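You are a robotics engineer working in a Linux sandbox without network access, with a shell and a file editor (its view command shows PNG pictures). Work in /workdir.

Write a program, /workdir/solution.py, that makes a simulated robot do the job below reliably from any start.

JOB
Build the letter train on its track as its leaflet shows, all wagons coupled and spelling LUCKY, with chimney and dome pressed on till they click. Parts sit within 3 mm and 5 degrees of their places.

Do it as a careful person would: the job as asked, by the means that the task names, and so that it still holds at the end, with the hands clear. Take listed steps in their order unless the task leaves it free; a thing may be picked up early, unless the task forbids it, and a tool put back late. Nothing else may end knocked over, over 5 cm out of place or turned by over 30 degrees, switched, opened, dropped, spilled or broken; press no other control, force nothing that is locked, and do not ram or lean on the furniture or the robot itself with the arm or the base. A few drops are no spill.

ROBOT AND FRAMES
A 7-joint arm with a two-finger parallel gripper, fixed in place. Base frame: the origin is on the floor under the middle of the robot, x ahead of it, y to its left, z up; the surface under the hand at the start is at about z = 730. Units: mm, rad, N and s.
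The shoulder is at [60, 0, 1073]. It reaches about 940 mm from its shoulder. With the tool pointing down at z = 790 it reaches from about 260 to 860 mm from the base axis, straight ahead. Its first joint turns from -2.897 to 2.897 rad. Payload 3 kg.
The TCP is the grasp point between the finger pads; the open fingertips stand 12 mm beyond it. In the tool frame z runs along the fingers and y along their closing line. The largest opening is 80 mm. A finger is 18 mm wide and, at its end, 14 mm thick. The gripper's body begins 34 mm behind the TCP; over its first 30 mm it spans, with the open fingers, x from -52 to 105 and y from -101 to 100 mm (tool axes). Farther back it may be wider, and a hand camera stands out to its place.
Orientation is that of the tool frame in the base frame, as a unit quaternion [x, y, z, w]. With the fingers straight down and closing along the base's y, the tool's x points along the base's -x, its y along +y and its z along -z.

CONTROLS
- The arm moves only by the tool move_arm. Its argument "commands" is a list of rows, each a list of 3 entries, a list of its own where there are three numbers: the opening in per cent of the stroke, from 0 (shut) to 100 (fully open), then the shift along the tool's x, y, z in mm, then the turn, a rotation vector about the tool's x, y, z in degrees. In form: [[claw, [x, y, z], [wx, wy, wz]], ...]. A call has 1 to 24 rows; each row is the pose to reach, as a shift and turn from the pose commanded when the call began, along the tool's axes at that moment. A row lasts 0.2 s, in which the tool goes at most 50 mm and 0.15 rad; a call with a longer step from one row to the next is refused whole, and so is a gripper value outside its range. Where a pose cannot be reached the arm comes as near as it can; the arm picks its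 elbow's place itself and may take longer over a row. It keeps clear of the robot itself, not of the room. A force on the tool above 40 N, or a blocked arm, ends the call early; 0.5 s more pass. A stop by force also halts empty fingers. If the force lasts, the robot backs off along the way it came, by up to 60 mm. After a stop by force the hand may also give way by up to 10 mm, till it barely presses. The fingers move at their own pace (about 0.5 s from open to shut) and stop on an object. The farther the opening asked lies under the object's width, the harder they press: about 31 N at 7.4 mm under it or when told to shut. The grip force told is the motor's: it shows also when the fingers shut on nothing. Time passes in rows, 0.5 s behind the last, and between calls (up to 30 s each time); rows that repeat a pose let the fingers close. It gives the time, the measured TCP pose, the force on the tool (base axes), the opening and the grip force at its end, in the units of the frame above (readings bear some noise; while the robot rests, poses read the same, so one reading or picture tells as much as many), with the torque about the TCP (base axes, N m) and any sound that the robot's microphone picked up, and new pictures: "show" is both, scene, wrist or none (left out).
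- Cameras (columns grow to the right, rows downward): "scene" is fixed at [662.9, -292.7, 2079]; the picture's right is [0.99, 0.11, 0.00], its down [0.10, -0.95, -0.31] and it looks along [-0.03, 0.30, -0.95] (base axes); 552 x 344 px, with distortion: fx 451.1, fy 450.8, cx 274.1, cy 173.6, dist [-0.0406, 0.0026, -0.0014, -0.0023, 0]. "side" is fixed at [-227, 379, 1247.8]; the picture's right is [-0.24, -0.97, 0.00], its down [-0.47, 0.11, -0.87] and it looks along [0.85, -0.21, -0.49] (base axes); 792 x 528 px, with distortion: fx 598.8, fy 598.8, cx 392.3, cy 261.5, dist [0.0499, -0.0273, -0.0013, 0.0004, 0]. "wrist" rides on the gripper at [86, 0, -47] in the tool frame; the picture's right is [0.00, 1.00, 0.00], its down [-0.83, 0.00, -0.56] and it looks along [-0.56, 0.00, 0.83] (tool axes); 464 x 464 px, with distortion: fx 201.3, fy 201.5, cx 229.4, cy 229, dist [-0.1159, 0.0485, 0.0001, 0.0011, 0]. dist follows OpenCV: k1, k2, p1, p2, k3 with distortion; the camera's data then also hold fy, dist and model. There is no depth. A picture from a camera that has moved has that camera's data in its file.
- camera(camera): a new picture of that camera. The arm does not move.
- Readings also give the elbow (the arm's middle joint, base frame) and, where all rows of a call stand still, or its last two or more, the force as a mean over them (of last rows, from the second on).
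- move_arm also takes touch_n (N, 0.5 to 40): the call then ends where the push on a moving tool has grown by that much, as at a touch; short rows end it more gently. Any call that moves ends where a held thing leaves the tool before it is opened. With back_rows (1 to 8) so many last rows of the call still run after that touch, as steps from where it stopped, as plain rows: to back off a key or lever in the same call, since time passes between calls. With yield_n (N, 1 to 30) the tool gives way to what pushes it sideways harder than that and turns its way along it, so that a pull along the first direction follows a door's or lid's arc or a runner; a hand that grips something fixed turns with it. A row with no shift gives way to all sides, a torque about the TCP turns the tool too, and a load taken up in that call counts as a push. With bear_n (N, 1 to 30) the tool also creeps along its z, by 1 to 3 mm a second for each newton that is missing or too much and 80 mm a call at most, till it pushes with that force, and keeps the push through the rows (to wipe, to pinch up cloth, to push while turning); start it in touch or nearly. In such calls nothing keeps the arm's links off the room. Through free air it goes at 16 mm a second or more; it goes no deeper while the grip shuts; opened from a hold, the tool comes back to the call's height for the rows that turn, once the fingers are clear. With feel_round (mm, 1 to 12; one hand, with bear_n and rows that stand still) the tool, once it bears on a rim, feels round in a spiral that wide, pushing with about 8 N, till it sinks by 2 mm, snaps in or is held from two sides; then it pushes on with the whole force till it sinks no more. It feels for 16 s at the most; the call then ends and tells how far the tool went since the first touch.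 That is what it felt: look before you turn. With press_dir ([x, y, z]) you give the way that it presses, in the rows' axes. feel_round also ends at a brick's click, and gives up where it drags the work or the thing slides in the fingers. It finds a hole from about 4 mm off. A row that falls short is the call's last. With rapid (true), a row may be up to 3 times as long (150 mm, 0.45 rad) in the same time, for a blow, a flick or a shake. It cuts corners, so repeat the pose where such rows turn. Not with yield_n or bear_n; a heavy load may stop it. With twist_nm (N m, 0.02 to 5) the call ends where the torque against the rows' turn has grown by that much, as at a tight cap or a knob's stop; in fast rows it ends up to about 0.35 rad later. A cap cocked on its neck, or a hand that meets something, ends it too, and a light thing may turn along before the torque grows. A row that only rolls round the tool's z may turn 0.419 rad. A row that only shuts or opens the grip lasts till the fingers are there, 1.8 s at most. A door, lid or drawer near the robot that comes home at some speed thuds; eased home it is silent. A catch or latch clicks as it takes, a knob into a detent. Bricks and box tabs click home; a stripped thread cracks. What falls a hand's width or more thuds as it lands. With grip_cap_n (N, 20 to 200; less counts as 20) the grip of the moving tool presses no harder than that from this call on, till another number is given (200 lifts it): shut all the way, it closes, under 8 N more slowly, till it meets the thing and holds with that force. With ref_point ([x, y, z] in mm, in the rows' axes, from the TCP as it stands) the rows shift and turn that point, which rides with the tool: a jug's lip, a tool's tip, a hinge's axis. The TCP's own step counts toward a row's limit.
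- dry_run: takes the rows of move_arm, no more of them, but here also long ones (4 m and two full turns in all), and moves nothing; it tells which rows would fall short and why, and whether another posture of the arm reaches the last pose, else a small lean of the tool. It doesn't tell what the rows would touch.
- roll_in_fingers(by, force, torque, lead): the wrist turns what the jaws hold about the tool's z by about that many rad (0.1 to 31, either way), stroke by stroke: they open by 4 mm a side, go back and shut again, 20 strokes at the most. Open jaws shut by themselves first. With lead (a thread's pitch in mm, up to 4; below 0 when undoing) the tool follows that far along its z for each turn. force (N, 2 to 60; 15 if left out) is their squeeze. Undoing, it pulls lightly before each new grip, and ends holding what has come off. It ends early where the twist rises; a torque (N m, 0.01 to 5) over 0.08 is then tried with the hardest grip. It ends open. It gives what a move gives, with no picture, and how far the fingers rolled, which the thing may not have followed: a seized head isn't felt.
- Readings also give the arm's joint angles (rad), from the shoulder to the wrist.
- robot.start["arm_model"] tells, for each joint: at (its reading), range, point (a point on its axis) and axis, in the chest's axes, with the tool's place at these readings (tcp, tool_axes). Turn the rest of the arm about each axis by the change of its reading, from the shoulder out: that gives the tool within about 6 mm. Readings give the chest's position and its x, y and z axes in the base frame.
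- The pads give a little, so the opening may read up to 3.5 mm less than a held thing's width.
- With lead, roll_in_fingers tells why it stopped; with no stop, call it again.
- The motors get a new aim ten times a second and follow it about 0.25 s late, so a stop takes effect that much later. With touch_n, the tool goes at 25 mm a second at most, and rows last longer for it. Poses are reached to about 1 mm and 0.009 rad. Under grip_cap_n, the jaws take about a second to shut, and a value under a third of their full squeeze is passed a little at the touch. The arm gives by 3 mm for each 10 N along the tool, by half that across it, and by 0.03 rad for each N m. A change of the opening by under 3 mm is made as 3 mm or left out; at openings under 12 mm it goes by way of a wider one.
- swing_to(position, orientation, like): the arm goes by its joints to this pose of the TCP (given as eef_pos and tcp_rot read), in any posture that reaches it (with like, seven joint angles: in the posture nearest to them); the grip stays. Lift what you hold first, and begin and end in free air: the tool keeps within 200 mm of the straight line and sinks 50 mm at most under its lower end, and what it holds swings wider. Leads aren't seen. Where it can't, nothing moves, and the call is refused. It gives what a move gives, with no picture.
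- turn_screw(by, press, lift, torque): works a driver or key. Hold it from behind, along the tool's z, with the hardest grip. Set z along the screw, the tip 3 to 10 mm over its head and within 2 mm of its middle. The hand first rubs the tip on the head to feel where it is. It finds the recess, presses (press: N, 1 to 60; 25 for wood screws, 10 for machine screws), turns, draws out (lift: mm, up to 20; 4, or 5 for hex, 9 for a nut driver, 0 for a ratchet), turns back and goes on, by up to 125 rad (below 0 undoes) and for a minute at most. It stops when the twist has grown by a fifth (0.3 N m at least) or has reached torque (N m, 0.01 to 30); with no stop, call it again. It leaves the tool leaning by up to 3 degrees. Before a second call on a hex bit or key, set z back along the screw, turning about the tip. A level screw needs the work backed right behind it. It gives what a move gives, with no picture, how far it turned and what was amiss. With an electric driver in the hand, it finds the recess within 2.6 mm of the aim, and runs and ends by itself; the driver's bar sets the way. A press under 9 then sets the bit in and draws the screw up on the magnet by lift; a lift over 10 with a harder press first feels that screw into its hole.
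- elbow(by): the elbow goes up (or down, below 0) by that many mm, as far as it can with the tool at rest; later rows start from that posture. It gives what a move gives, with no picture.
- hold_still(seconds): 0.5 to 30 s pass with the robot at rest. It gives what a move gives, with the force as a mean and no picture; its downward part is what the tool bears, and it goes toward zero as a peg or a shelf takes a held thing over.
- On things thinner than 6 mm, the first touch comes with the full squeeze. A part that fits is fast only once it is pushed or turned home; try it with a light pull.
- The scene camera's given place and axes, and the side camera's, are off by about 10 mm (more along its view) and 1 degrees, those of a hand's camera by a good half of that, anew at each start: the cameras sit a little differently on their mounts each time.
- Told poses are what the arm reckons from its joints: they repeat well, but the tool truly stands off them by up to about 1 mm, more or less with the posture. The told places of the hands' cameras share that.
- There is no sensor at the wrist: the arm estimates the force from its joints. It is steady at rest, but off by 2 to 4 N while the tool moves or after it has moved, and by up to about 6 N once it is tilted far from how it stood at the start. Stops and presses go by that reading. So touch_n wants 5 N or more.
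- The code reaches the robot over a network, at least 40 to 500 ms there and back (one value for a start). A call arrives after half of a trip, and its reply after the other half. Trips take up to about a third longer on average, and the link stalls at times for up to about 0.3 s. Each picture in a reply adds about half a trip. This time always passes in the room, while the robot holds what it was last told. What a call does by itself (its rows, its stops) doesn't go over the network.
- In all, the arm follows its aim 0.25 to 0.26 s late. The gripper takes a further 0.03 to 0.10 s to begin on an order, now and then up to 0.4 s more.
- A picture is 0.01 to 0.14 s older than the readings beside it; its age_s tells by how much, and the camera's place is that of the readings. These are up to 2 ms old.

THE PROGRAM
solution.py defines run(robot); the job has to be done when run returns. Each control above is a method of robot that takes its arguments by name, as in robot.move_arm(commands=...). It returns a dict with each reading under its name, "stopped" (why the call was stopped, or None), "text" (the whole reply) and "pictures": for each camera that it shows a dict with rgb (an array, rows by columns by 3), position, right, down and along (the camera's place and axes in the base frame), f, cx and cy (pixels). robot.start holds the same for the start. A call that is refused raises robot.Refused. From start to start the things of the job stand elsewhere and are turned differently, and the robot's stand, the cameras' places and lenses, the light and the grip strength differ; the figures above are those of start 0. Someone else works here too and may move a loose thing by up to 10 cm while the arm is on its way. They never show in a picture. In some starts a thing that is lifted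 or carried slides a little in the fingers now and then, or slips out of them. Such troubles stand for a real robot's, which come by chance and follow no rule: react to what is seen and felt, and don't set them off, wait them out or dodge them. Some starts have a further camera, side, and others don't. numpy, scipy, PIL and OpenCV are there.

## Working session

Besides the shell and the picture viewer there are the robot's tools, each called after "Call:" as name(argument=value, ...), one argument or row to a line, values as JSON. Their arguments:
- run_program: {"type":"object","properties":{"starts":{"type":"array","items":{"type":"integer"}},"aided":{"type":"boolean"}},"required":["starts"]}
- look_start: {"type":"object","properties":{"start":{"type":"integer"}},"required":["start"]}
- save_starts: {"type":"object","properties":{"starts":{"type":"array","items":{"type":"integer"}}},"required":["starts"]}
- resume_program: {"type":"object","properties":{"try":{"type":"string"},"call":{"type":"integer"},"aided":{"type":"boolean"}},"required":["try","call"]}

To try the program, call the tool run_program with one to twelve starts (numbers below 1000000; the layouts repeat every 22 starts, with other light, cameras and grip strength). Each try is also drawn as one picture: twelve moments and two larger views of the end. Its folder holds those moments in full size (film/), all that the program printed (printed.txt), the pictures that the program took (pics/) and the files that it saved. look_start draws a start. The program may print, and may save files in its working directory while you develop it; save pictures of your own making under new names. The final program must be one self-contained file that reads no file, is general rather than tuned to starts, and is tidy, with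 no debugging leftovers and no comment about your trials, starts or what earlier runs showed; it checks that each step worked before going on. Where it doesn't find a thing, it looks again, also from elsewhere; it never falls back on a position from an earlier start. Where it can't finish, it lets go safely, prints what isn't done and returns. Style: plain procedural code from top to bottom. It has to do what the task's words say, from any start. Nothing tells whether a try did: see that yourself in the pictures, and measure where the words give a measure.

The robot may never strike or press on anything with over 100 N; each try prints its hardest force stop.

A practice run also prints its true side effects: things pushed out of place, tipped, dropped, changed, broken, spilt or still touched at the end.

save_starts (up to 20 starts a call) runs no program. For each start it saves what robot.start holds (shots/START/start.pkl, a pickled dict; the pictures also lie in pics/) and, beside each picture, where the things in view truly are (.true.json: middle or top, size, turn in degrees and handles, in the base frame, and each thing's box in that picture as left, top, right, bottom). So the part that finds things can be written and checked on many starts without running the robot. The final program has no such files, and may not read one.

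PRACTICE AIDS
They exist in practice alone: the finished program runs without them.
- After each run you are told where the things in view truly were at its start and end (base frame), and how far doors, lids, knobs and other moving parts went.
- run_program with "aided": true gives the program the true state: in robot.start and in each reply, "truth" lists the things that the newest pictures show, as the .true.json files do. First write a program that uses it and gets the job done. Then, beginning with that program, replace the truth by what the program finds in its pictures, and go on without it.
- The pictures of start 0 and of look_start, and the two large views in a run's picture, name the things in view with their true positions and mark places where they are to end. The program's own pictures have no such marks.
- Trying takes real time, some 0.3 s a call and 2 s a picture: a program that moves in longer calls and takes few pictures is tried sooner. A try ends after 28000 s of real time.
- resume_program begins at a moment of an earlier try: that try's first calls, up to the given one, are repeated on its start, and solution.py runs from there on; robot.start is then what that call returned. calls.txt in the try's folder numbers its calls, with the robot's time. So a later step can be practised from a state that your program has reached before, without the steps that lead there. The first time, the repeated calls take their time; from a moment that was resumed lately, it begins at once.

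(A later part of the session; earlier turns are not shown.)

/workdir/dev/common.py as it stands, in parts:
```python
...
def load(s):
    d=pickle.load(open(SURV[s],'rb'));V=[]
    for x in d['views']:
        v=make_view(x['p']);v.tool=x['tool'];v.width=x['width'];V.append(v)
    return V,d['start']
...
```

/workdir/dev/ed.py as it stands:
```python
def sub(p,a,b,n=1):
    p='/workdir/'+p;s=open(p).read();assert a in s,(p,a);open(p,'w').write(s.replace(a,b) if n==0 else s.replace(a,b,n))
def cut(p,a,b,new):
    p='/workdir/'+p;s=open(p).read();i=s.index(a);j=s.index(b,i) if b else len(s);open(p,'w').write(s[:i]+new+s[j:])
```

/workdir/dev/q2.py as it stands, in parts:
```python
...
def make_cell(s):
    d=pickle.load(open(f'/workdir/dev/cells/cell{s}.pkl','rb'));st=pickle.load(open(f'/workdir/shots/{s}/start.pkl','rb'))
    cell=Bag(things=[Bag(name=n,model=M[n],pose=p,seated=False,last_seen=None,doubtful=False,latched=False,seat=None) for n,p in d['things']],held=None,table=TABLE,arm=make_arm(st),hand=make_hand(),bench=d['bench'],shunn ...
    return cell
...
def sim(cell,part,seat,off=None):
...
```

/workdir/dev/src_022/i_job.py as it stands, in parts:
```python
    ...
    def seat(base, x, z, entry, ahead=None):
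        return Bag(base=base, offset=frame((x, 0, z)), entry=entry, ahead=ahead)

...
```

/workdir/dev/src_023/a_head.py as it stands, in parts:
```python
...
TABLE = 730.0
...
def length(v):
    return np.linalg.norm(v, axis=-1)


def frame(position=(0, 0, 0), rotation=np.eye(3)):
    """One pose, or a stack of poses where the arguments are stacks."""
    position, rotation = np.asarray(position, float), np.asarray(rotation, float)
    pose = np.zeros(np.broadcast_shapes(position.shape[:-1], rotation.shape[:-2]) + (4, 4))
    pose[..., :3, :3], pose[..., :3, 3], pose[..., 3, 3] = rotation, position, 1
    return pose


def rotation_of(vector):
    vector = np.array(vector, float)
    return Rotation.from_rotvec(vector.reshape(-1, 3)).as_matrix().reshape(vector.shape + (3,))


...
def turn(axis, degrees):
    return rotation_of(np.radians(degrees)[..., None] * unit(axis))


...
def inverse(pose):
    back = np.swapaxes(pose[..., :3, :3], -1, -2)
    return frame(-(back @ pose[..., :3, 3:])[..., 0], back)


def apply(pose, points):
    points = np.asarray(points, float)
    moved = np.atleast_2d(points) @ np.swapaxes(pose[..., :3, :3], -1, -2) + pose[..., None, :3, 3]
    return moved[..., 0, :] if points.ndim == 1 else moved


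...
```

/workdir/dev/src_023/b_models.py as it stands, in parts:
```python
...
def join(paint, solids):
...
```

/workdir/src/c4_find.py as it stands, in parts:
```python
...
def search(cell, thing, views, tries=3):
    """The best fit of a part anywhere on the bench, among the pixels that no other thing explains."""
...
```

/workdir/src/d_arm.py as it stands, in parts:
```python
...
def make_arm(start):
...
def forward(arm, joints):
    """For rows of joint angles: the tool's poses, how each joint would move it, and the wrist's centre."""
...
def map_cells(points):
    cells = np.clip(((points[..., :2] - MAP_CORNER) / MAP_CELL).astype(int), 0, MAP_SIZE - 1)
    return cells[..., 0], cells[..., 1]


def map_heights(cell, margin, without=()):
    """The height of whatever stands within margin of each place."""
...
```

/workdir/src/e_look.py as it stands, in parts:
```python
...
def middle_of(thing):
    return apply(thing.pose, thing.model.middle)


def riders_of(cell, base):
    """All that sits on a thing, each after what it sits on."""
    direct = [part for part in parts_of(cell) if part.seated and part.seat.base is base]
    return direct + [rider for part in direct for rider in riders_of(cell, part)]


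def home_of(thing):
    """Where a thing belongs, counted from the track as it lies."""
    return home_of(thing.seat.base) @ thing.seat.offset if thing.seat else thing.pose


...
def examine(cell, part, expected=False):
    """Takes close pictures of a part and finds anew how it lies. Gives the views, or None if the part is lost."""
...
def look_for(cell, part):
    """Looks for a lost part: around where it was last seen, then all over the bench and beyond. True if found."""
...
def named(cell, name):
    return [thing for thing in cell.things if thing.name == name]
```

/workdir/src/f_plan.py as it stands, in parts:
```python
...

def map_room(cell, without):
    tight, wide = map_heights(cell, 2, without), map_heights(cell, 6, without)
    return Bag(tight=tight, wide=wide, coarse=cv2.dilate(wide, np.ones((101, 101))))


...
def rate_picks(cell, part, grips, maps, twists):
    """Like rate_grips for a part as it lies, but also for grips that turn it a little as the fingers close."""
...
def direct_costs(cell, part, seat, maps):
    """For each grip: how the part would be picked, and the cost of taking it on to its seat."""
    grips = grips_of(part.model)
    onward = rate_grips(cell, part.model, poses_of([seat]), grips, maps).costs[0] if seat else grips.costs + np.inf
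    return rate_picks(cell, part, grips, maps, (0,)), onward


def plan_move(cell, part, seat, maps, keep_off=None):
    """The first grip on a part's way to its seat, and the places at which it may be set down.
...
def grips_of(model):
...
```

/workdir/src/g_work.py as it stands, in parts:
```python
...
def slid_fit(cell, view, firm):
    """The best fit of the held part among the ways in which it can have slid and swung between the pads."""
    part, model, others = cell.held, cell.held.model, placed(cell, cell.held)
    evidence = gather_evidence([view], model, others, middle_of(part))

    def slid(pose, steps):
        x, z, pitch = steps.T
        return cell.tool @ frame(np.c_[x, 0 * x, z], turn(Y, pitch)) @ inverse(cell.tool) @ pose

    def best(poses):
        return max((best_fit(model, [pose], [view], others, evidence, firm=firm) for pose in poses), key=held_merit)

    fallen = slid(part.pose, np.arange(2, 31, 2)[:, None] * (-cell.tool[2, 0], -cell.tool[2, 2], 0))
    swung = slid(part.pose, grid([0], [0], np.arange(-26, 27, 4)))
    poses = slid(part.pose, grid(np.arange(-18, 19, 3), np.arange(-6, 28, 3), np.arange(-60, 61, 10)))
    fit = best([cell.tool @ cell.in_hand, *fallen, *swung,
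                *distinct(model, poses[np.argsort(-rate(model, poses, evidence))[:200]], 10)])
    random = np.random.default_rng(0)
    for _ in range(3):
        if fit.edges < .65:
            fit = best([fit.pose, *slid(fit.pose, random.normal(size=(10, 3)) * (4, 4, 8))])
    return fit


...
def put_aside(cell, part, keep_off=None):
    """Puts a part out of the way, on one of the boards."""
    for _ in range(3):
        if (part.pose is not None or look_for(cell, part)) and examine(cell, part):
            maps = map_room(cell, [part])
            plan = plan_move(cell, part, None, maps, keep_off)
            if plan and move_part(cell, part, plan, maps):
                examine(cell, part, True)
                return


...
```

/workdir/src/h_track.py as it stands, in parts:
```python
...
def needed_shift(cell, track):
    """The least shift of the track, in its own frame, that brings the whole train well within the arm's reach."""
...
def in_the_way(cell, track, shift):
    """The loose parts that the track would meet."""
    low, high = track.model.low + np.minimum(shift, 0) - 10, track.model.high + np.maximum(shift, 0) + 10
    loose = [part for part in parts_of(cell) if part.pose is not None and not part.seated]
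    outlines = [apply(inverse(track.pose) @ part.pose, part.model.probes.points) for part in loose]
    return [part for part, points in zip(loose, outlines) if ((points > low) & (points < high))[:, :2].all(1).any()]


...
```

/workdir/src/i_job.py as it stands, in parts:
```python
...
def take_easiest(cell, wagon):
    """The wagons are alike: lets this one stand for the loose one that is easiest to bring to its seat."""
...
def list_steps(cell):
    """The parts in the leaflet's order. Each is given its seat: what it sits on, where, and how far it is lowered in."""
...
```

View /tmp/v2.png

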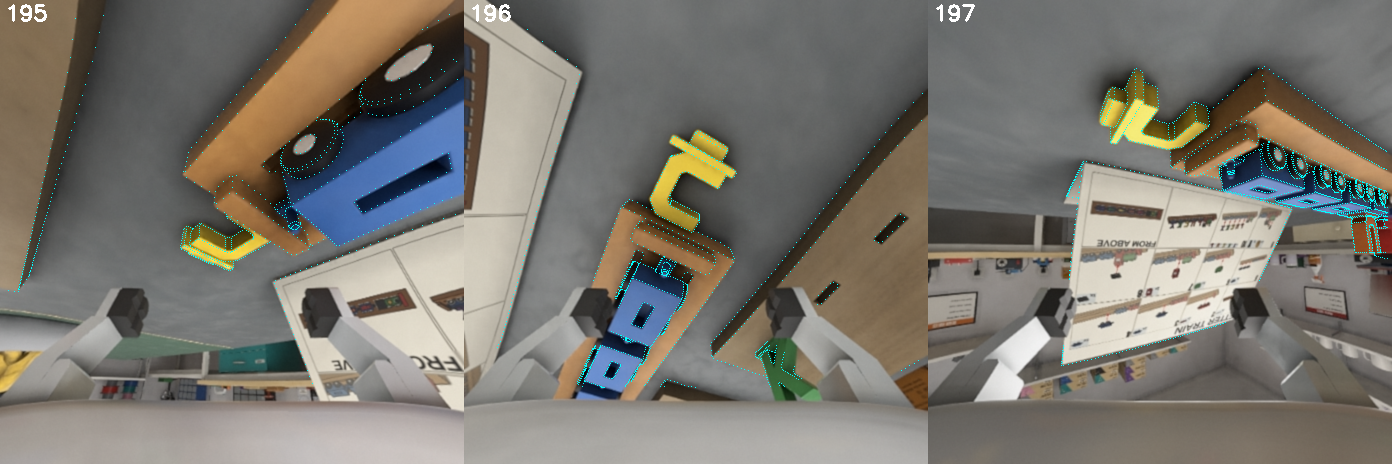

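```bash
cd /workdir/dev && cat > sl.py <<'E'
from common import *
import re,glob
for d in sorted(glob.glob('/workdir/runs/02[2-9]_*')+glob.glob('/workdir/runs/03*_*')):
    if len(sys.argv)>1 and os.path.basename(d)[:3] not in sys.argv[1:]: continue
    if not os.path.exists(d+'/log.txt') or 'start250' in d: continue
    L=open(d+'/log.txt').read().split('\n');s=int(d.split('start')[1])%22
    arm=make_arm(pickle.load(open(f'/workdir/shots/{s}/start.pkl','rb')))
    for i,l in enumerate(L):
        if 'held thing left' in l:
            name=re.search(r'LOSE (\w+)',L[i+1]);z=float(re.search(r' z([\d.]+)',l)[1]);row=re.search(r'row (\d+)',l)
            m=re.search(r'now \[(.*?)\]',L[i+2]);p=None
            if m: p=forward(arm,np.array([list(map(float,m[1].split()))]))[0][0,:3,3]
            f=None
            for k in L[i+1:i+60]:
                m=re.search(r'search '+(name[1] if name else 'x')+r' m(\d+).*?array\(\[(.*?)\]',k)
                if m and int(m[1])>0: f=np.array(list(map(float,m[2].split(','))));break
            R=lambda p: int(length((p-arm.shoulder)[:2]))
            print(os.path.basename(d),name and name[1],'row',row and row[1],'z',z,'r',p is not None and R(p),'->',f is not None and (R(f),int(f[2])),'d',int(length((f-p)[:2])) if p is not None and f is not None else None)
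E
python sl.py
```

```text
022_start27 chimney row 4 z 790.3 r 443 -> (874, 745) d 561
023_start111 C row 20 z 843.5 r 824 -> (904, 738) d 102
023_start117 wagon row 4 z 816.8 r 746 -> (713, 751) d 32
023_start117 cab row 5 z 854.1 r 583 -> (593, 764) d 33
023_start119 cab row 6 z 857.5 r 586 -> (552, 764) d 61
023_start119 U row 16 z 777.2 r 601 -> (631, 756) d 44
024_start118 wagon row 1 z 804.0 r 632 -> (614, 751) d 21
024_start118 C row 6 z 820.4 r False -> (735, 768) d None
024_start123 wagon row 19 z 848.9 r 550 -> (561, 785) d 54
024_start123 Y row 6 z 787.8 r False -> (500, 755) d None
026_start128 wagon row 6 z 826.0 r 597 -> (593, 760) d 26
026_start129 wagon row 4 z 825.1 r 477 -> (486, 760) d 8
026_start129 cab row 4 z 855.4 r 490 -> (463, 764) d 34
026_start129 C row 22 z 847.4 r 634 -> (679, 747) d 73
026_start130 boiler row 4 z 817.6 r 551 -> (478, 763) d 82
026_start130 dome row 24 z 887.3 r 526 -> (497, 753) d 33
026_start130 dome row 13 z 787.4 r 522 -> (545, 738) d 76
026_start130 U row 11 z 857.3 r 651 -> (722, 744) d 138
026_start131 C row 6 z 822.4 r False -> (689, 768) d None
027_start129 chassis row 16 z 801.9 r 602 -> (600, 762) d 7
027_start160 wagon row 1 z 789.0 r 591 -> (592, 761) d 4
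027_start160 U row 4 z 835.2 r 810 -> (826, 762) d 19
028_start224 K row 4 z 846.3 r 680 -> (609, 760) d 89
028_start224 K row 8 z 830.0 r 600 -> (586, 738) d 73
028_start225 chimney row 22 z 800.6 r 569 -> (513, 755) d 57
028_start229 U row 4 z 763.9 r False -> (858, 737) d None
028_start229 Y row 21 z 827.4 r 616 -> (620, 754) d 46
028_start237 C row 14 z 829.8 r 741 -> (767, 778) d 28
029_start253 wagon row 6 z 835.6 r 701 -> (704, 760) d 37
029_start253 wagon row 22 z 809.6 r 752 -> (723, 757) d 43
029_start255 C row 12 z 872.2 r 771 -> (850, 739) d 105
029_start260 wagon row 1 z 794.5 r 661 -> (660, 760) d 1
029_start260 U row 4 z 867.5 r 877 -> (886, 761) d 9
029_start297 wagon row 6 z 796.5 r False -> (617, 761) d None
029_start297 wagon row 9 z 796.4 r 633 -> (621, 750) d 13
029_start297 wagon row 6 z 795.5 r 771 -> (769, 760) d 7
```

```bash
cd /workdir && for r in 022_start33 022_start40 023_start111 023_start121 024_start118 024_start122 026_start143 029_start253 029_start275 029_start297; do echo "-- $r"; grep -B3 -m1 "plan .* None" runs/$r/log.txt | grep -v refit | cut -c1-150; tail -1 runs/$r/printed.txt | cut -c1-100; done
```

```text
-- 022_start33
  examine wagon #235
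   -> True [948.9 121.3 751.2] up [ 0.5  -0.04  0.86] [ 0.25 -0.08  0.34] [-0.  -0.2 -0.1]
  plan wagon None 1.0s
Not done: cab, L, boiler, K, wagon, Y, C, dome, U, roof, chimney
-- 022_start40
  examine dome #384
   -> True [507.9 502.2 738.2] up [0.79 0.61 0.01] [ 0.64 -0.12 -0.33] [ -0.2  -2.  -49.5]
  plan dome None 0.9s
Not done: chassis, cab, L, boiler, K, wagon, wagon, wagon, wagon, wagon, Y, C, dome, U, roof, chimne
-- 023_start111
  examine C #529
   -> True [959.7  96.1 738.3] up [-0.    1.   -0.05] [0.45 0.21 0.01] [ 0.1  0.1 -0.4]
  plan C None 1.2s
Not done: K, Y, C
-- 023_start121
    travel True [0.4 0. ] q [ 0.14  1.18 -0.01  0.99 -0.18  0.41  0.29] now [ 0.46  1.27 -0.55  0.95  0.68  0.48 -0.11]
   -> True [948.1 120.9 751.3] up [ 0.51 -0.04  0.86] [0.37 0.17 0.81] [ 0.1 -0.  -0.1]
  plan wagon None 0.9s
The train is built.
-- 024_start118
    travel True [0.3 0.3] q [ 1.02  1.08  0.1   1.13  0.9   0.17 -1.12] now [ 0.71  1.14  0.47  1.22 -0.13  0.06 -0.44]
   -> True [512.3 810.4 742.8] up [-0.38 -0.18  0.91] [  0.26 -10.89   5.89] [-35.  -12.7 165.7]
  plan roof None 0.8s
Not done: roof
-- 024_start122
  examine roof #665
   -> True [552.1 533.4 740.4] up [-0. -0. -1.] [ 0.05  0.3  -0.54] [ 0.1 -0.1 -0. ]
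  plan roof None 1.0s
Not done: roof
-- 026_start143
  examine wagon #262
   -> True [948.2 121.  751. ] up [ 0.51 -0.04  0.86] [ 0.39 -0.05  0.66] [ 0.3 -0.2 -0. ]
  plan wagon None 1.0s
The train is built.
-- 029_start253
  examine wagon #284
   -> True [948.9 121.  751. ] up [ 0.51 -0.04  0.86] [-0.31  0.5   0.38] [ 0.1 -0.1  0. ]
  plan wagon None 1.9s
The train is built.
-- 029_start275
  examine wagon #258
   -> True [948.2 121.4 751.3] up [ 0.51 -0.04  0.86] [0.31 0.26 0.44] [ 0.1 -0.  -0. ]
  plan wagon None 1.3s
The train is built.
-- 029_start297
  examine wagon #320
   -> True [947.9 121.7 751.2] up [ 0.51 -0.04  0.86] [ 0.08 -0.08  0.75] [-0.2 -0.1  0.3]
  plan wagon None 1.1s
The train is built.
```

```bash
cd /workdir && cat src/a_head.py | sed -n 1,89p
```

```text
"""Builds the letter train on its track.

Every thing on the table is found by fitting a solid model to the hand camera's
pictures. Each part is then gripped, seated and checked, in the leaflet's order.
Lengths are in mm, and poses are 4 x 4 matrices in the base frame.
"""
from itertools import combinations, product
from types import SimpleNamespace as Bag

import cv2
import numpy as np
from scipy import ndimage
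from scipy.spatial import ConvexHull, KDTree
from scipy.spatial.transform import Rotation

X, Y, Z = np.eye(3)
TABLE = 730.0
BOARD_TOP = 17.0
DECK = 21.5
PAINTS = "table board wood pale black red orange yellow green blue purple".split()
GREY, BOARD, WOOD, PALE, BLACK, RED, ORANGE, YELLOW, GREEN, BLUE, PURPLE, UNKNOWN = range(12)


# ---------------------------------------------------------------- frames

def unit(v):
    v = np.asarray(v, float)
    return v / np.maximum(np.linalg.norm(v, axis=-1, keepdims=True), 1e-12)


def length(v):
    return np.linalg.norm(v, axis=-1)


def frame(position=(0, 0, 0), rotation=np.eye(3)):
    """One pose, or a stack of poses where the arguments are stacks."""
    position, rotation = np.asarray(position, float), np.asarray(rotation, float)
    pose = np.zeros(np.broadcast_shapes(position.shape[:-1], rotation.shape[:-2]) + (4, 4))
    pose[..., :3, :3], pose[..., :3, 3], pose[..., 3, 3] = rotation, position, 1
    return pose


def rotation_of(vector):
    vector = np.array(vector, float)
    return Rotation.from_rotvec(vector.reshape(-1, 3)).as_matrix().reshape(vector.shape + (3,))


def vector_of(rotation):
    vectors = Rotation.from_matrix(np.array(rotation).reshape(-1, 3, 3)).as_rotvec()
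    return vectors.reshape(rotation.shape[:-1])


def turn(axis, degrees):
    return rotation_of(np.radians(degrees)[..., None] * unit(axis))


def twist(step):
    return frame(step[..., :3], rotation_of(step[..., 3:]))


def untwist(pose):
    return np.concatenate([pose[..., :3, 3], vector_of(pose[..., :3, :3])], -1)


def inverse(pose):
    back = np.swapaxes(pose[..., :3, :3], -1, -2)
    return frame(-(back @ pose[..., :3, 3:])[..., 0], back)


def apply(pose, points):
    points = np.asarray(points, float)
    moved = np.atleast_2d(points) @ np.swapaxes(pose[..., :3, :3], -1, -2) + pose[..., None, :3, 3]
    return moved[..., 0, :] if points.ndim == 1 else moved


def shifted(pose, by):
    return frame(pose[..., :3, 3] + by, pose[..., :3, :3])


def gap(a, b):
    """Distance and angle in degrees between poses."""
    trace = (a[..., :3, :3] * b[..., :3, :3]).sum((-1, -2))
    return length(a[..., :3, 3] - b[..., :3, 3]), np.degrees(np.arccos(np.clip((trace - 1) / 2, -1, 1)))


def grid(*ranges):
    return np.stack(np.meshgrid(*ranges, indexing="ij"), -1).reshape(-1, len(ranges)).astype(float)
```

```bash
cd /workdir/dev && cat > q15.py <<'E'
from st import *
for run,call in (('029_start262',440),('029_start262',486),('022_start40',392),('024_start122',672)):
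    cell,steps=load(run,call)
    name='roof' if '122' in run else 'dome'
    p=named(cell,name)[0];tr=cell.things[0]
    print(run,call,'in track frame',apply(inverse(tr.pose),middle_of(p)).round(1),(inverse(tr.pose)@p.pose)[:3,2].round(2))
    for label,without in (('all',[]),('no train',riders_of(cell,tr)),('no track',[tr]+riders_of(cell,tr))):
        maps=map_room(cell,[p]+without)
        pick,onward=direct_costs(cell,p,p.seat,maps)
        pl=plan_move(cell,p,p.seat,maps)
        print('  ',label,np.isfinite(pick.costs).sum(),'of',len(pick.costs),(pick.costs+p.model.grips.costs).min().round(1),pl and round(pl.cost,1))
E
python q15.py
```

```text
029_start262 440 in track frame [-111.   -57.1   10.1] [-0.31 -0.39 -0.87]
   all 0 of 2115 inf None
   no train 0 of 2115 inf None
   no track 386 of 2115 2.1 13.7
029_start262 486 in track frame [-111.1  -56.5    9.4] [-0.31 -0.4  -0.87]
   all 0 of 2115 inf None
   no train 0 of 2115 inf None
   no track 382 of 2115 2.1 13.7
022_start40 392 in track frame [-141.1  -61.4    8.2] [-0.08  1.    0.04]
   all 0 of 2115 inf None
   no train 155 of 2115 3.2 7.5
   no track 237 of 2115 3.2 7.1
024_start122 672 in track frame [-122.1   87.1    9.8] [ 0.  0. -1.]
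   all 0 of 7614 inf None
   no train 32 of 7614 3.8 63.8
   no track 118 of 7614 3.2 19.4
```

```bash
cd /workdir/dev && cat q2.py; ls cells | head -30 | tr '\n' ' '; cat common.py
```

```text
from common import *
def make_cell(s):
    d=pickle.load(open(f'/workdir/dev/cells/cell{s}.pkl','rb'));st=pickle.load(open(f'/workdir/shots/{s}/start.pkl','rb'))
    cell=Bag(things=[Bag(name=n,model=M[n],pose=p,seated=False,last_seen=None,doubtful=False,latched=False,seat=None) for n,p in d['things']],held=None,table=TABLE,arm=make_arm(st),hand=make_hand(),bench=d['bench'],shunned=[],models=M,clicked=False);note(cell,st)
    return cell
lean=lambda t:int(np.degrees(np.arccos(np.clip(-t[2,2],-1,1))))
def sim(cell,part,seat,off=None):
    txt=part.name+':'
    for hop in range(6):
        if part.pose is None: return txt+'NOPOSE'
        maps=map_room(cell,[part]);p=plan_move(cell,part,seat,maps,off)
        if (p is None or p.cost>22) and seat and hop<3:
            B=blockers(cell,part,p);txt+='blocked{'+' '.join(sim(cell,b,None,middle_of(part)) for b in B)+'}'
            if B: continue
        if p is None: txt+='FAIL';break
        pl=choose_place(cell,part,p,p.grip,maps)
        if pl is None: txt+=f'BLIND t{p.pick.twists} {p.grip.poses[0,:3,3].round()} {p.cost:.0f}';break
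        new=pl.base.pose@pl.offset
        txt+=f"{'xyz'[np.abs(p.grip.poses[0,:3,1]).argmax()]}{lean(p.pick.tools)}{'t%d'%round(p.pick.twists) if p.pick.twists else ''}/{lean(new@p.grip.poses[0])}({p.cost:.0f})"
        part.pose=new if pl.asked is seat else poses_of([p.places[pl.asked.settles+(seat is not None)]])[0]
        if pl.asked is seat or seat is None: break
        txt+=f">[{'slot' if pl.entry else round(new[2,2],1)}]"
    return txt
if __name__=='__main__':
  only=[a for a in sys.argv[1:] if not a.isdigit()]
  for s in [int(a) for a in sys.argv[1:] if a.isdigit()]:
    cell=make_cell(s);t0=time.time();o=[]
    track=cell.things[0];sh=needed_shift(cell,track)
    if sh.any():
        o.append(f'shift{sh[:2]}')
        for p in in_the_way(cell,track,sh): o.append('aside '+sim(cell,p,None))
        track.pose=track.pose@frame(sh)
    for part in list_steps(cell):
        target=seat=part.seat
        if not only or part.name in only:
            if part.name=='wagon': take_easiest(cell,part)
            txt=sim(cell,part,target)
            if '>' in txt or 'FAIL' in txt or 'NOPOSE' in txt or 'BLIND' in txt or only or 't' in txt.split(':')[1] or part.model.round: o.append(txt)
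        part.pose=seat.base.pose@seat.offset;part.seated=True
    print(s,round(time.time()-t0),'s',' '.join(o),flush=True)
cell0.pkl cell1.pkl cell10.pkl cell11.pkl cell12.pkl cell13.pkl cell14.pkl cell15.pkl cell16.pkl cell17.pkl cell18.pkl cell19.pkl cell2.pkl cell20.pkl cell21.pkl cell3.pkl cell4.pkl cell5.pkl cell6.pkl cell7.pkl cell8.pkl cell9.pkl import sys,pickle,glob,time,os,json
SRC='/workdir/src/'
for _f in sorted(glob.glob(SRC+'[a-z]*.py')): exec(compile(open(_f).read(),_f,'exec'),globals())
sys.path.insert(0,'/workdir/dev');from mont import mont
np.set_printoptions(suppress=True,linewidth=200,precision=2)
NAMES={'display track':'track','engine chassis':'chassis','engine boiler':'boiler','engine cab':'cab','cab roof':'roof','train wagon':'wagon','red letter':'L','orange letter':'U','yellow letter':'C','green letter':'K','purple letter':'Y','engine chimney':'chimney'}
SURV={int(f.split('start')[1].split('/')[0]):f for f in sorted(glob.glob('/workdir/runs/00[78]_*/survey.pkl'))}
SURV=dict(sorted(SURV.items()))
M=make_models()
def load(s):
    d=pickle.load(open(SURV[s],'rb'));V=[]
    for x in d['views']:
        v=make_view(x['p']);v.tool=x['tool'];v.width=x['width'];V.append(v)
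    return V,d['start']
def true_pose(t):
    m=M[NAMES[t['name']]];R=turn(Z,t['yaw']);return frame(np.array(t['centre'])-R@m.middle,R)
COL=np.array([(128,128,128),(40,90,130),(90,160,220),(255,255,150),(0,0,0),(0,0,255),(0,128,255),(0,230,255),(0,170,0),(255,80,0),(180,0,140),(255,255,255),(255,0,255)],np.uint8)
def canvas(lo,hi,n=900):
    im=np.full((n,n,3),255,np.uint8);lo=np.array(lo,float);hi=np.array(hi,float)
    f=lambda p:(((np.asarray(p)-lo)/(hi-lo)*(1,-1)+(0,1))*n).astype(int)
    for g in np.arange(-3,3,.5):
        x,y=f((g,g));cv2.line(im,(int(x),0),(int(x),n),(220,220,220));cv2.line(im,(0,int(y)),(n,int(y)),(220,220,220));cv2.putText(im,str(g),(int(x),n-5),0,.4,(0,0,0));cv2.putText(im,str(g),(0,int(y)),0,.4,(0,0,0))
    def put(P,c):
        for p in f(P): cv2.circle(im,(int(p[0]),int(p[1])),1,[int(a) for a in c],-1)
    return im,put
def run_views(run,ns):
    run=run if os.path.isdir(run) else glob.glob(f'/workdir/runs/{run}')[0]
    fs=sorted([f for f in glob.glob(run+'/pics/*_wrist.png') if not os.path.basename(f).startswith('000_')],key=lambda f:int(os.path.basename(f).split('_')[0]))
    shots={s['n']:s for s in pickle.load(open(run+'/shots.pkl','rb'))};st=pickle.load(open(run+'/cell.pkl','rb'))
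    s=shots[ns[-1]]
    cell=Bag(things=[Bag(name=a,model=M[a],pose=p,seated=False,doubtful=False,last_seen=None,seat=None) for a,p in s['things'] if a],mount=s['mount'] if ns[-1]>20 else st['mount'],white=st['white'],bench=st['bench'],lens=st['lens'],held=None,table=TABLE,models=M,shunned=[],hand=make_hand())
    cell.arm=make_arm(pickle.load(open(f"/workdir/shots/{int(run.split('start')[1])%22}/start.pkl",'rb')))
    V=[]
    for n in ns:
        j=json.load(open(fs[n-1][:-3]+'json'));j['rgb']=cv2.imread(fs[n-1])[...,::-1].copy();v=make_view(j);v.raw=j['rgb'];v.width=shots[n]['width'];v.tool=shots[n]['tool'];V.append(prepare(cell,v))
    return cell,V
def D(a,b):
    u=untwist(inverse(a)@b);return f'{u[:3].round(2)} {np.degrees(u[3:]).round(1)}'
def F(f): return 'None' if f is None else f'm{f.merit:.0f} p{f.paint:.2f} s{f.shown:.2f} e{f.edges:.2f}'
def resurvey(run,n=15):
    cell,V=run_views(run,list(range(1,n+1)))
    cell.things=[Bag(name=a,model=M[a],pose=None,seated=False,doubtful=False,last_seen=None,seat=None) for a in ["track", "engine board", "letter board", "leaflet", "chassis", "cab", "L", "boiler", "K",*["wagon"] * 5, "Y", "C", "dome", "U", "roof", "chimney"]]
    cell.mount=np.eye(4);cell.mount=mount_from_pads(cell,V)
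    ok=find_furniture(cell,[prepare(cell,v) for v in V]);refine_mount(cell,V,(5,4,3,3,2,2))
    return cell,[prepare(cell,v) for v in V],ok
```

```bash
cd /workdir/dev && grep -n "skin" ../src/b_models.py | head; cat > q16.py <<'E'
from q2 import *
rng=np.random.default_rng(1)
for s in map(int,sys.argv[1:]):
    cell=make_cell(s);t0=time.time();o=[]
    track=cell.things[0];sh=needed_shift(cell,track)
    if sh.any():
        for p in in_the_way(cell,track,sh): sim(cell,p,None)
        track.pose=track.pose@frame(sh)
    for part in list_steps(cell):
        if part.name=='wagon': take_easiest(cell,part)
        if part.pose is not None:
            maps=map_room(cell,[part]);g=grips_of(part.model)
            n=np.isfinite(rate_picks(cell,part,g,maps,(0,)).costs).sum()
            if n<60:
                P=part.pose;r=[]
                for k in range(6):
                    m=middle_of(part);R=rotation_of(rng.normal(size=3)*np.radians(2 if part.model.round else .5))
                    part.pose=frame(m-R@m+rng.normal(size=3)*.7,R)@P
                    r.append(int(np.isfinite(rate_picks(cell,part,g,maps,(0,) if part.model.round else (0,-8,8,-16,16,-24,24)).costs).sum()))
                    part.pose=P
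                o.append(f'{part.name} {n} {r}')
        part.pose=part.seat.base.pose@part.seat.offset;part.seated=True
    print(s,round(time.time()-t0),'s',' | '.join(o),flush=True)
E
(python q16.py 0 1 2 3 4 5 6 7 8 9 10 > /tmp/a.txt &  python q16.py 11 12 13 14 15 16 17 18 19 20 21 > /tmp/b.txt; wait); cat /tmp/a.txt /tmp/b.txt
```

```text
81:def sample_skin(model, spacing):
157:    model.skin = sample_skin(model, 1.8)
158:    model.probes = sample_skin(model, np.sqrt(model.skin.areas.sum() / 420))
0 30 s 
1 14 s 
2 18 s chimney 56 [56, 62, 57, 64, 68, 48]
3 67 s wagon 10 [26, 32, 38, 42, 37, 35] | U 56 [60, 72, 70, 56, 72, 66]
4 27 s C 10 [64, 63, 45, 64, 59, 53]
5 17 s 
6 18 s Y 8 [64, 90, 88, 88, 68, 106]
7 16 s chimney 54 [47, 59, 52, 56, 44, 46]
8 20 s wagon 16 [59, 60, 48, 47, 53, 48] | dome 35 [4, 16, 13, 5, 38, 25]
9 42 s wagon 4 [56, 53, 54, 56, 52, 51] | roof 24 [132, 104, 104, 88, 90, 100] | U 2 [16, 12, 16, 14, 12, 12] | C 14 [46, 47, 50, 52, 50, 49]
10 15 s C 31 [76, 98, 102, 77, 73, 73] | Y 48 [60, 70, 66, 62, 52, 42]
11 42 s wagon 0 [0, 0, 0, 0, 0, 0] | roof 4 [10, 10, 12, 10, 12, 12] | chimney 25 [13, 21, 17, 10, 29, 13]
12 18 s chassis 43 [51, 56, 35, 61, 46, 41] | Y 28 [68, 74, 84, 78, 74, 82]
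13 47 s wagon 3 [3, 3, 3, 3, 3, 3] | C 5 [21, 22, 19, 20, 22, 22]
14 14 s chimney 4 [7, 5, 2, 2, 2, 2]
15 15 s 
16 17 s chassis 57 [74, 57, 57, 71, 58, 70] | roof 52 [122, 90, 130, 98, 102, 78] | dome 11 [38, 5, 42, 11, 20, 28]
17 16 s 
18 56 s dome 1 [1, 1, 0, 0, 1, 0] | L 51 [83, 89, 99, 87, 66, 77] | U 22 [54, 46, 42, 58, 54, 38]
19 14 s dome 10 [38, 11, 1, 14, 6, 9]
20 15 s chassis 56 [77, 55, 61, 75, 52, 56] | dome 9 [5, 5, 7, 1, 3, 6] | Y 28 [28, 30, 28, 24, 28, 20]
21 17 s wagon 34 [89, 74, 87, 91, 91, 99] | K 9 [25, 33, 35, 31, 27, 36]
```

```bash
cd /workdir && python - <<'E'
import sys; sys.path.insert(0,'dev')
from ed import *
sub('src/f_plan.py','''def map_room(cell, without):
    tight, wide = map_heights(cell, 2, without), map_heights(cell, 6, without)
''','''def map_room(cell, without, setbacks=0):
    """Height maps with three margins. The least margin shrinks with each setback, to nothing after the second."""
    tight = cv2.erode(map_heights(cell, 2, without), np.ones((3, 3)), iterations=min(setbacks, 2))
    wide = map_heights(cell, 6, without)
''')
sub('src/i_job.py','''            maps = map_room(cell, [part])
            plan = plan_move(cell, part, seat, maps)''','''            maps = map_room(cell, [part], stuck)
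            plan = plan_move(cell, part, seat, maps)''')
sub('src/g_work.py','''    for _ in range(3):
        if (part.pose is not None or look_for(cell, part)) and examine(cell, part):
            maps = map_room(cell, [part])''','''    for attempt in range(3):
        if (part.pose is not None or look_for(cell, part)) and examine(cell, part):
            maps = map_room(cell, [part], attempt)''')
E
cd dev && cat > q15.py <<'E'
from st import *
a=np.zeros((9,9),np.float32);a[4,4]=1;a=cv2.dilate(a,cv2.getStructuringElement(cv2.MORPH_ELLIPSE,(5,5)))
for k in (0,1,2): print(cv2.erode(a,np.ones((3,3)),iterations=k).sum(),cv2.erode(a,cv2.getStructuringElement(cv2.MORPH_CROSS,(3,3)),iterations=k).sum())
for run,call,name in (('029_start262',440,'dome'),('029_start262',486,'dome'),('022_start40',392,'dome'),('024_start122',672,'roof'),('029_start255',672,'C')):
    cell,steps=load(run,call)
    p=named(cell,name)[0];tr=cell.things[0]
    print(run,call,'in track frame',apply(inverse(tr.pose),middle_of(p)).round(1),(inverse(tr.pose)@p.pose)[:3,2].round(2))
    for k in (0,1,2):
        maps=map_room(cell,[p],k)
        pick,onward=direct_costs(cell,p,p.seat,maps)
        pl=plan_move(cell,p,p.seat,maps)
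        print('  ',k,np.isfinite(pick.costs).sum(),'of',len(pick.costs),(pick.costs+p.model.grips.costs).min().round(1),pl and round(pl.cost,1))
E
python q15.py
```

```text
17.0 17.0
3.0 5.0
0.0 1.0
029_start262 440 in track frame [-111.   -57.1   10.1] [-0.31 -0.39 -0.87]
   0 0 of 2115 inf None
   1 5 of 2115 5.7 22.1
   2 6 of 2115 5.3 18.4
029_start262 486 in track frame [-111.1  -56.5    9.4] [-0.31 -0.4  -0.87]
   0 0 of 2115 inf None
   1 3 of 2115 5.7 19.3
   2 5 of 2115 5.6 18.7
022_start40 392 in track frame [-141.1  -61.4    8.2] [-0.08  1.    0.04]
   0 0 of 2115 inf None
   1 5 of 2115 5.5 19.3
   2 8 of 2115 5.5 18.9
024_start122 672 in track frame [-122.1   87.1    9.8] [ 0.  0. -1.]
   0 0 of 7614 inf None
   1 0 of 7614 inf None
   2 0 of 7614 inf None
029_start255 672 in track frame [306.4  10.4   9.2] [-1.    0.02 -0.04]
   0 0 of 7051 inf None
   1 0 of 7051 inf None
   2 0 of 7051 inf None
```

```bash
cd /workdir && python - <<'E'
import sys; sys.path.insert(0,'dev')
from ed import *
sub('src/f_plan.py','''    tight = cv2.erode(map_heights(cell, 2, without), np.ones((3, 3)), iterations=min(setbacks, 2))
    wide = map_heights(cell, 6, without)
''','''    tight, wide = map_heights(cell, 2, without), map_heights(cell, 6, without)
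    tight = cv2.erode(tight, cv2.getStructuringElement(cv2.MORPH_CROSS, (3, 3)), iterations=min(setbacks, 2))
''')
E
cd dev && cat > q17.py <<'E'
from q2 import *
rng=np.random.default_rng(int(sys.argv[1]))
for s in map(int,sys.argv[2:]):
    cell=make_cell(s);t0=time.time();track=cell.things[0];track.pose=track.pose@frame(needed_shift(cell,track))
    print(s,[(t.name,apply(inverse(cell.bench),t.pose[:3,3])[:2].round()) for t in cell.things[:4]])
    for k,part in enumerate(list_steps(cell)):
        if k in (4,6,7,8,9,10,11,13,15):
            grips_of(part.model);maps=map_room(cell,[part],2);bad=[];n=0;x0=apply(inverse(cell.bench),home_of(part)[:3,3])[0]
            free=map_heights(cell,1.3,[part])
            while n<14:
                r=rng.integers(len(part.model.rests));xy=(x0+rng.uniform(-80,80),rng.uniform(-140,140))
                pose=cell.bench@frame((*xy,0),turn(Z,rng.uniform(0,360)))@part.model.rests[r]
                if free[map_cells(apply(pose,part.model.probes.points))].max()>TABLE+2: continue
                n+=1;part.pose=pose
                if not np.isfinite(rate_picks(cell,part,part.model.grips,maps,(0,) if part.model.round else (0,-16,16)).costs).any():
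                    bad.append((r,int(apply(inverse(cell.bench),middle_of(part))[1]),int(length((middle_of(part)-cell.arm.shoulder)[:2]))))
            print('  ',part.name,len(bad),'of',n,bad,flush=True)
        part.pose=part.seat.base.pose@part.seat.offset;part.seated=True
E
(python q17.py 1 0 4 > /tmp/a.txt &  python q17.py 2 9 20 > /tmp/b.txt; wait); cat /tmp/a.txt /tmp/b.txt | sed 's/np.int64//g' | cut -c1-250
```

```text
0 [('track', array([-12.,   9.])), ('engine board', array([-249., -153.])), ('letter board', array([ 196., -183.])), ('leaflet', array([-18., 129.]))]
   wagon 0 of 14 []
   boiler 0 of 14 []
   cab 0 of 14 []
   roof 1 of 14 [((2), 80, 703)]
   chimney 5 of 14 [((0), 86, 697), ((0), 76, 687), ((0), -46, 565), ((0), 75, 688), ((1), 90, 702)]
   dome 10 of 14 [((0), 79, 691), ((0), 76, 691), ((1), 77, 689), ((0), 78, 695), ((1), 94, 718), ((1), 84, 695), ((0), 84, 696), ((0), 79, 691), ((1), 70, 692), ((0), 83, 699)]
   L 1 of 14 [((0), 86, 729)]
   C 2 of 14 [((0), 107, 812), ((0), 93, 754)]
   Y 7 of 14 [((0), 88, 879), ((0), 108, 846), ((0), 111, 855), ((1), 128, 915), ((0), 99, 891), ((0), 58, 857), ((0), 106, 850)]
4 [('track', array([14.,  0.])), ('engine board', array([-191., -166.])), ('letter board', array([ 238., -177.])), ('leaflet', array([110., 134.]))]
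   wagon 4 of 14 [((1), 109, 911), ((0), 89, 908), ((1), 93, 898), ((2), 112, 915)]
   boiler 0 of 14 []
   cab 0 of 14 []
   roof 0 of 14 []
   chimney 1 of 14 [((0), 118, 828)]
   dome 7 of 14 [((1), 138, 850), ((1), 78, 787), ((0), -54, 656), ((0), 62, 770), ((1), 133, 841), ((1), -59, 654), ((1), 124, 835)]
   L 5 of 14 [((1), 84, 810), ((0), 81, 808), ((1), 82, 804), ((0), 82, 802), ((1), 123, 835)]
   C 6 of 14 [((0), 70, 840), ((1), 79, 831), ((1), -106, 640), ((2), 93, 876), ((2), 71, 852), ((1), 77, 826)]
   Y 12 of 14 [((1), 63, 925), ((1), 78, 931), ((1), 101, 902), ((1), 106, 903), ((0), 78, 912), ((1), 117, 922), ((1), 82, 936), ((0), 106, 956), ((1), 112, 946), ((0), 84, 868), ((1), 103, 936), ((1), 88, 915)]
9 [('track', array([-12.,  10.])), ('engine board', array([-214., -161.])), ('letter board', array([ 216., -168.])), ('leaflet', array([-48., 116.]))]
   wagon 2 of 14 [((2), 100, 861), ((1), 106, 868)]
   boiler 1 of 14 [((1), 87, 700)]
   cab 1 of 14 [((1), 87, 705)]
   roof 1 of 14 [((2), 84, 721)]
   chimney 5 of 14 [((0), 87, 700), ((0), 87, 701), ((1), 76, 694), ((1), 101, 715), ((0), 132, 745)]
   dome 12 of 14 [((1), 73, 699), ((1), 99, 716), ((1), -48, 566), ((1), 94, 709), ((0), 96, 720), ((1), 74, 691), ((0), 88, 707), ((0), 78, 703), ((1), 85, 699), ((0), 103, 720), ((1), 77, 690), ((0), 100, 716)]
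   L 5 of 14 [((1), 89, 713), ((0), 86, 716), ((0), 80, 715), ((0), 86, 710), ((2), 93, 715)]
   C 1 of 14 [((1), 90, 806)]
   Y 4 of 14 [((0), 115, 892), ((0), 105, 850), ((1), 80, 807), ((1), 120, 911)]
20 [('track', array([-11.,   9.])), ('engine board', array([-271., -185.])), ('letter board', array([ 171., -175.])), ('leaflet', array([-84., 117.]))]
   wagon 1 of 14 [((2), 128, 838)]
   boiler 0 of 14 []
   cab 0 of 14 []
   roof 1 of 14 [((2), 113, 741)]
   chimney 2 of 14 [((0), 73, 702), ((0), 93, 721)]
   dome 5 of 14 [((0), 105, 735), ((1), 91, 722), ((0), 113, 741), ((0), 97, 725), ((0), -42, 584)]
   L 2 of 14 [((0), 94, 722), ((2), 96, 725)]
   C 2 of 14 [((3), 89, 733), ((3), 80, 727)]
   Y 3 of 14 [((1), 127, 821), ((0), 93, 793), ((0), 119, 828)]
```

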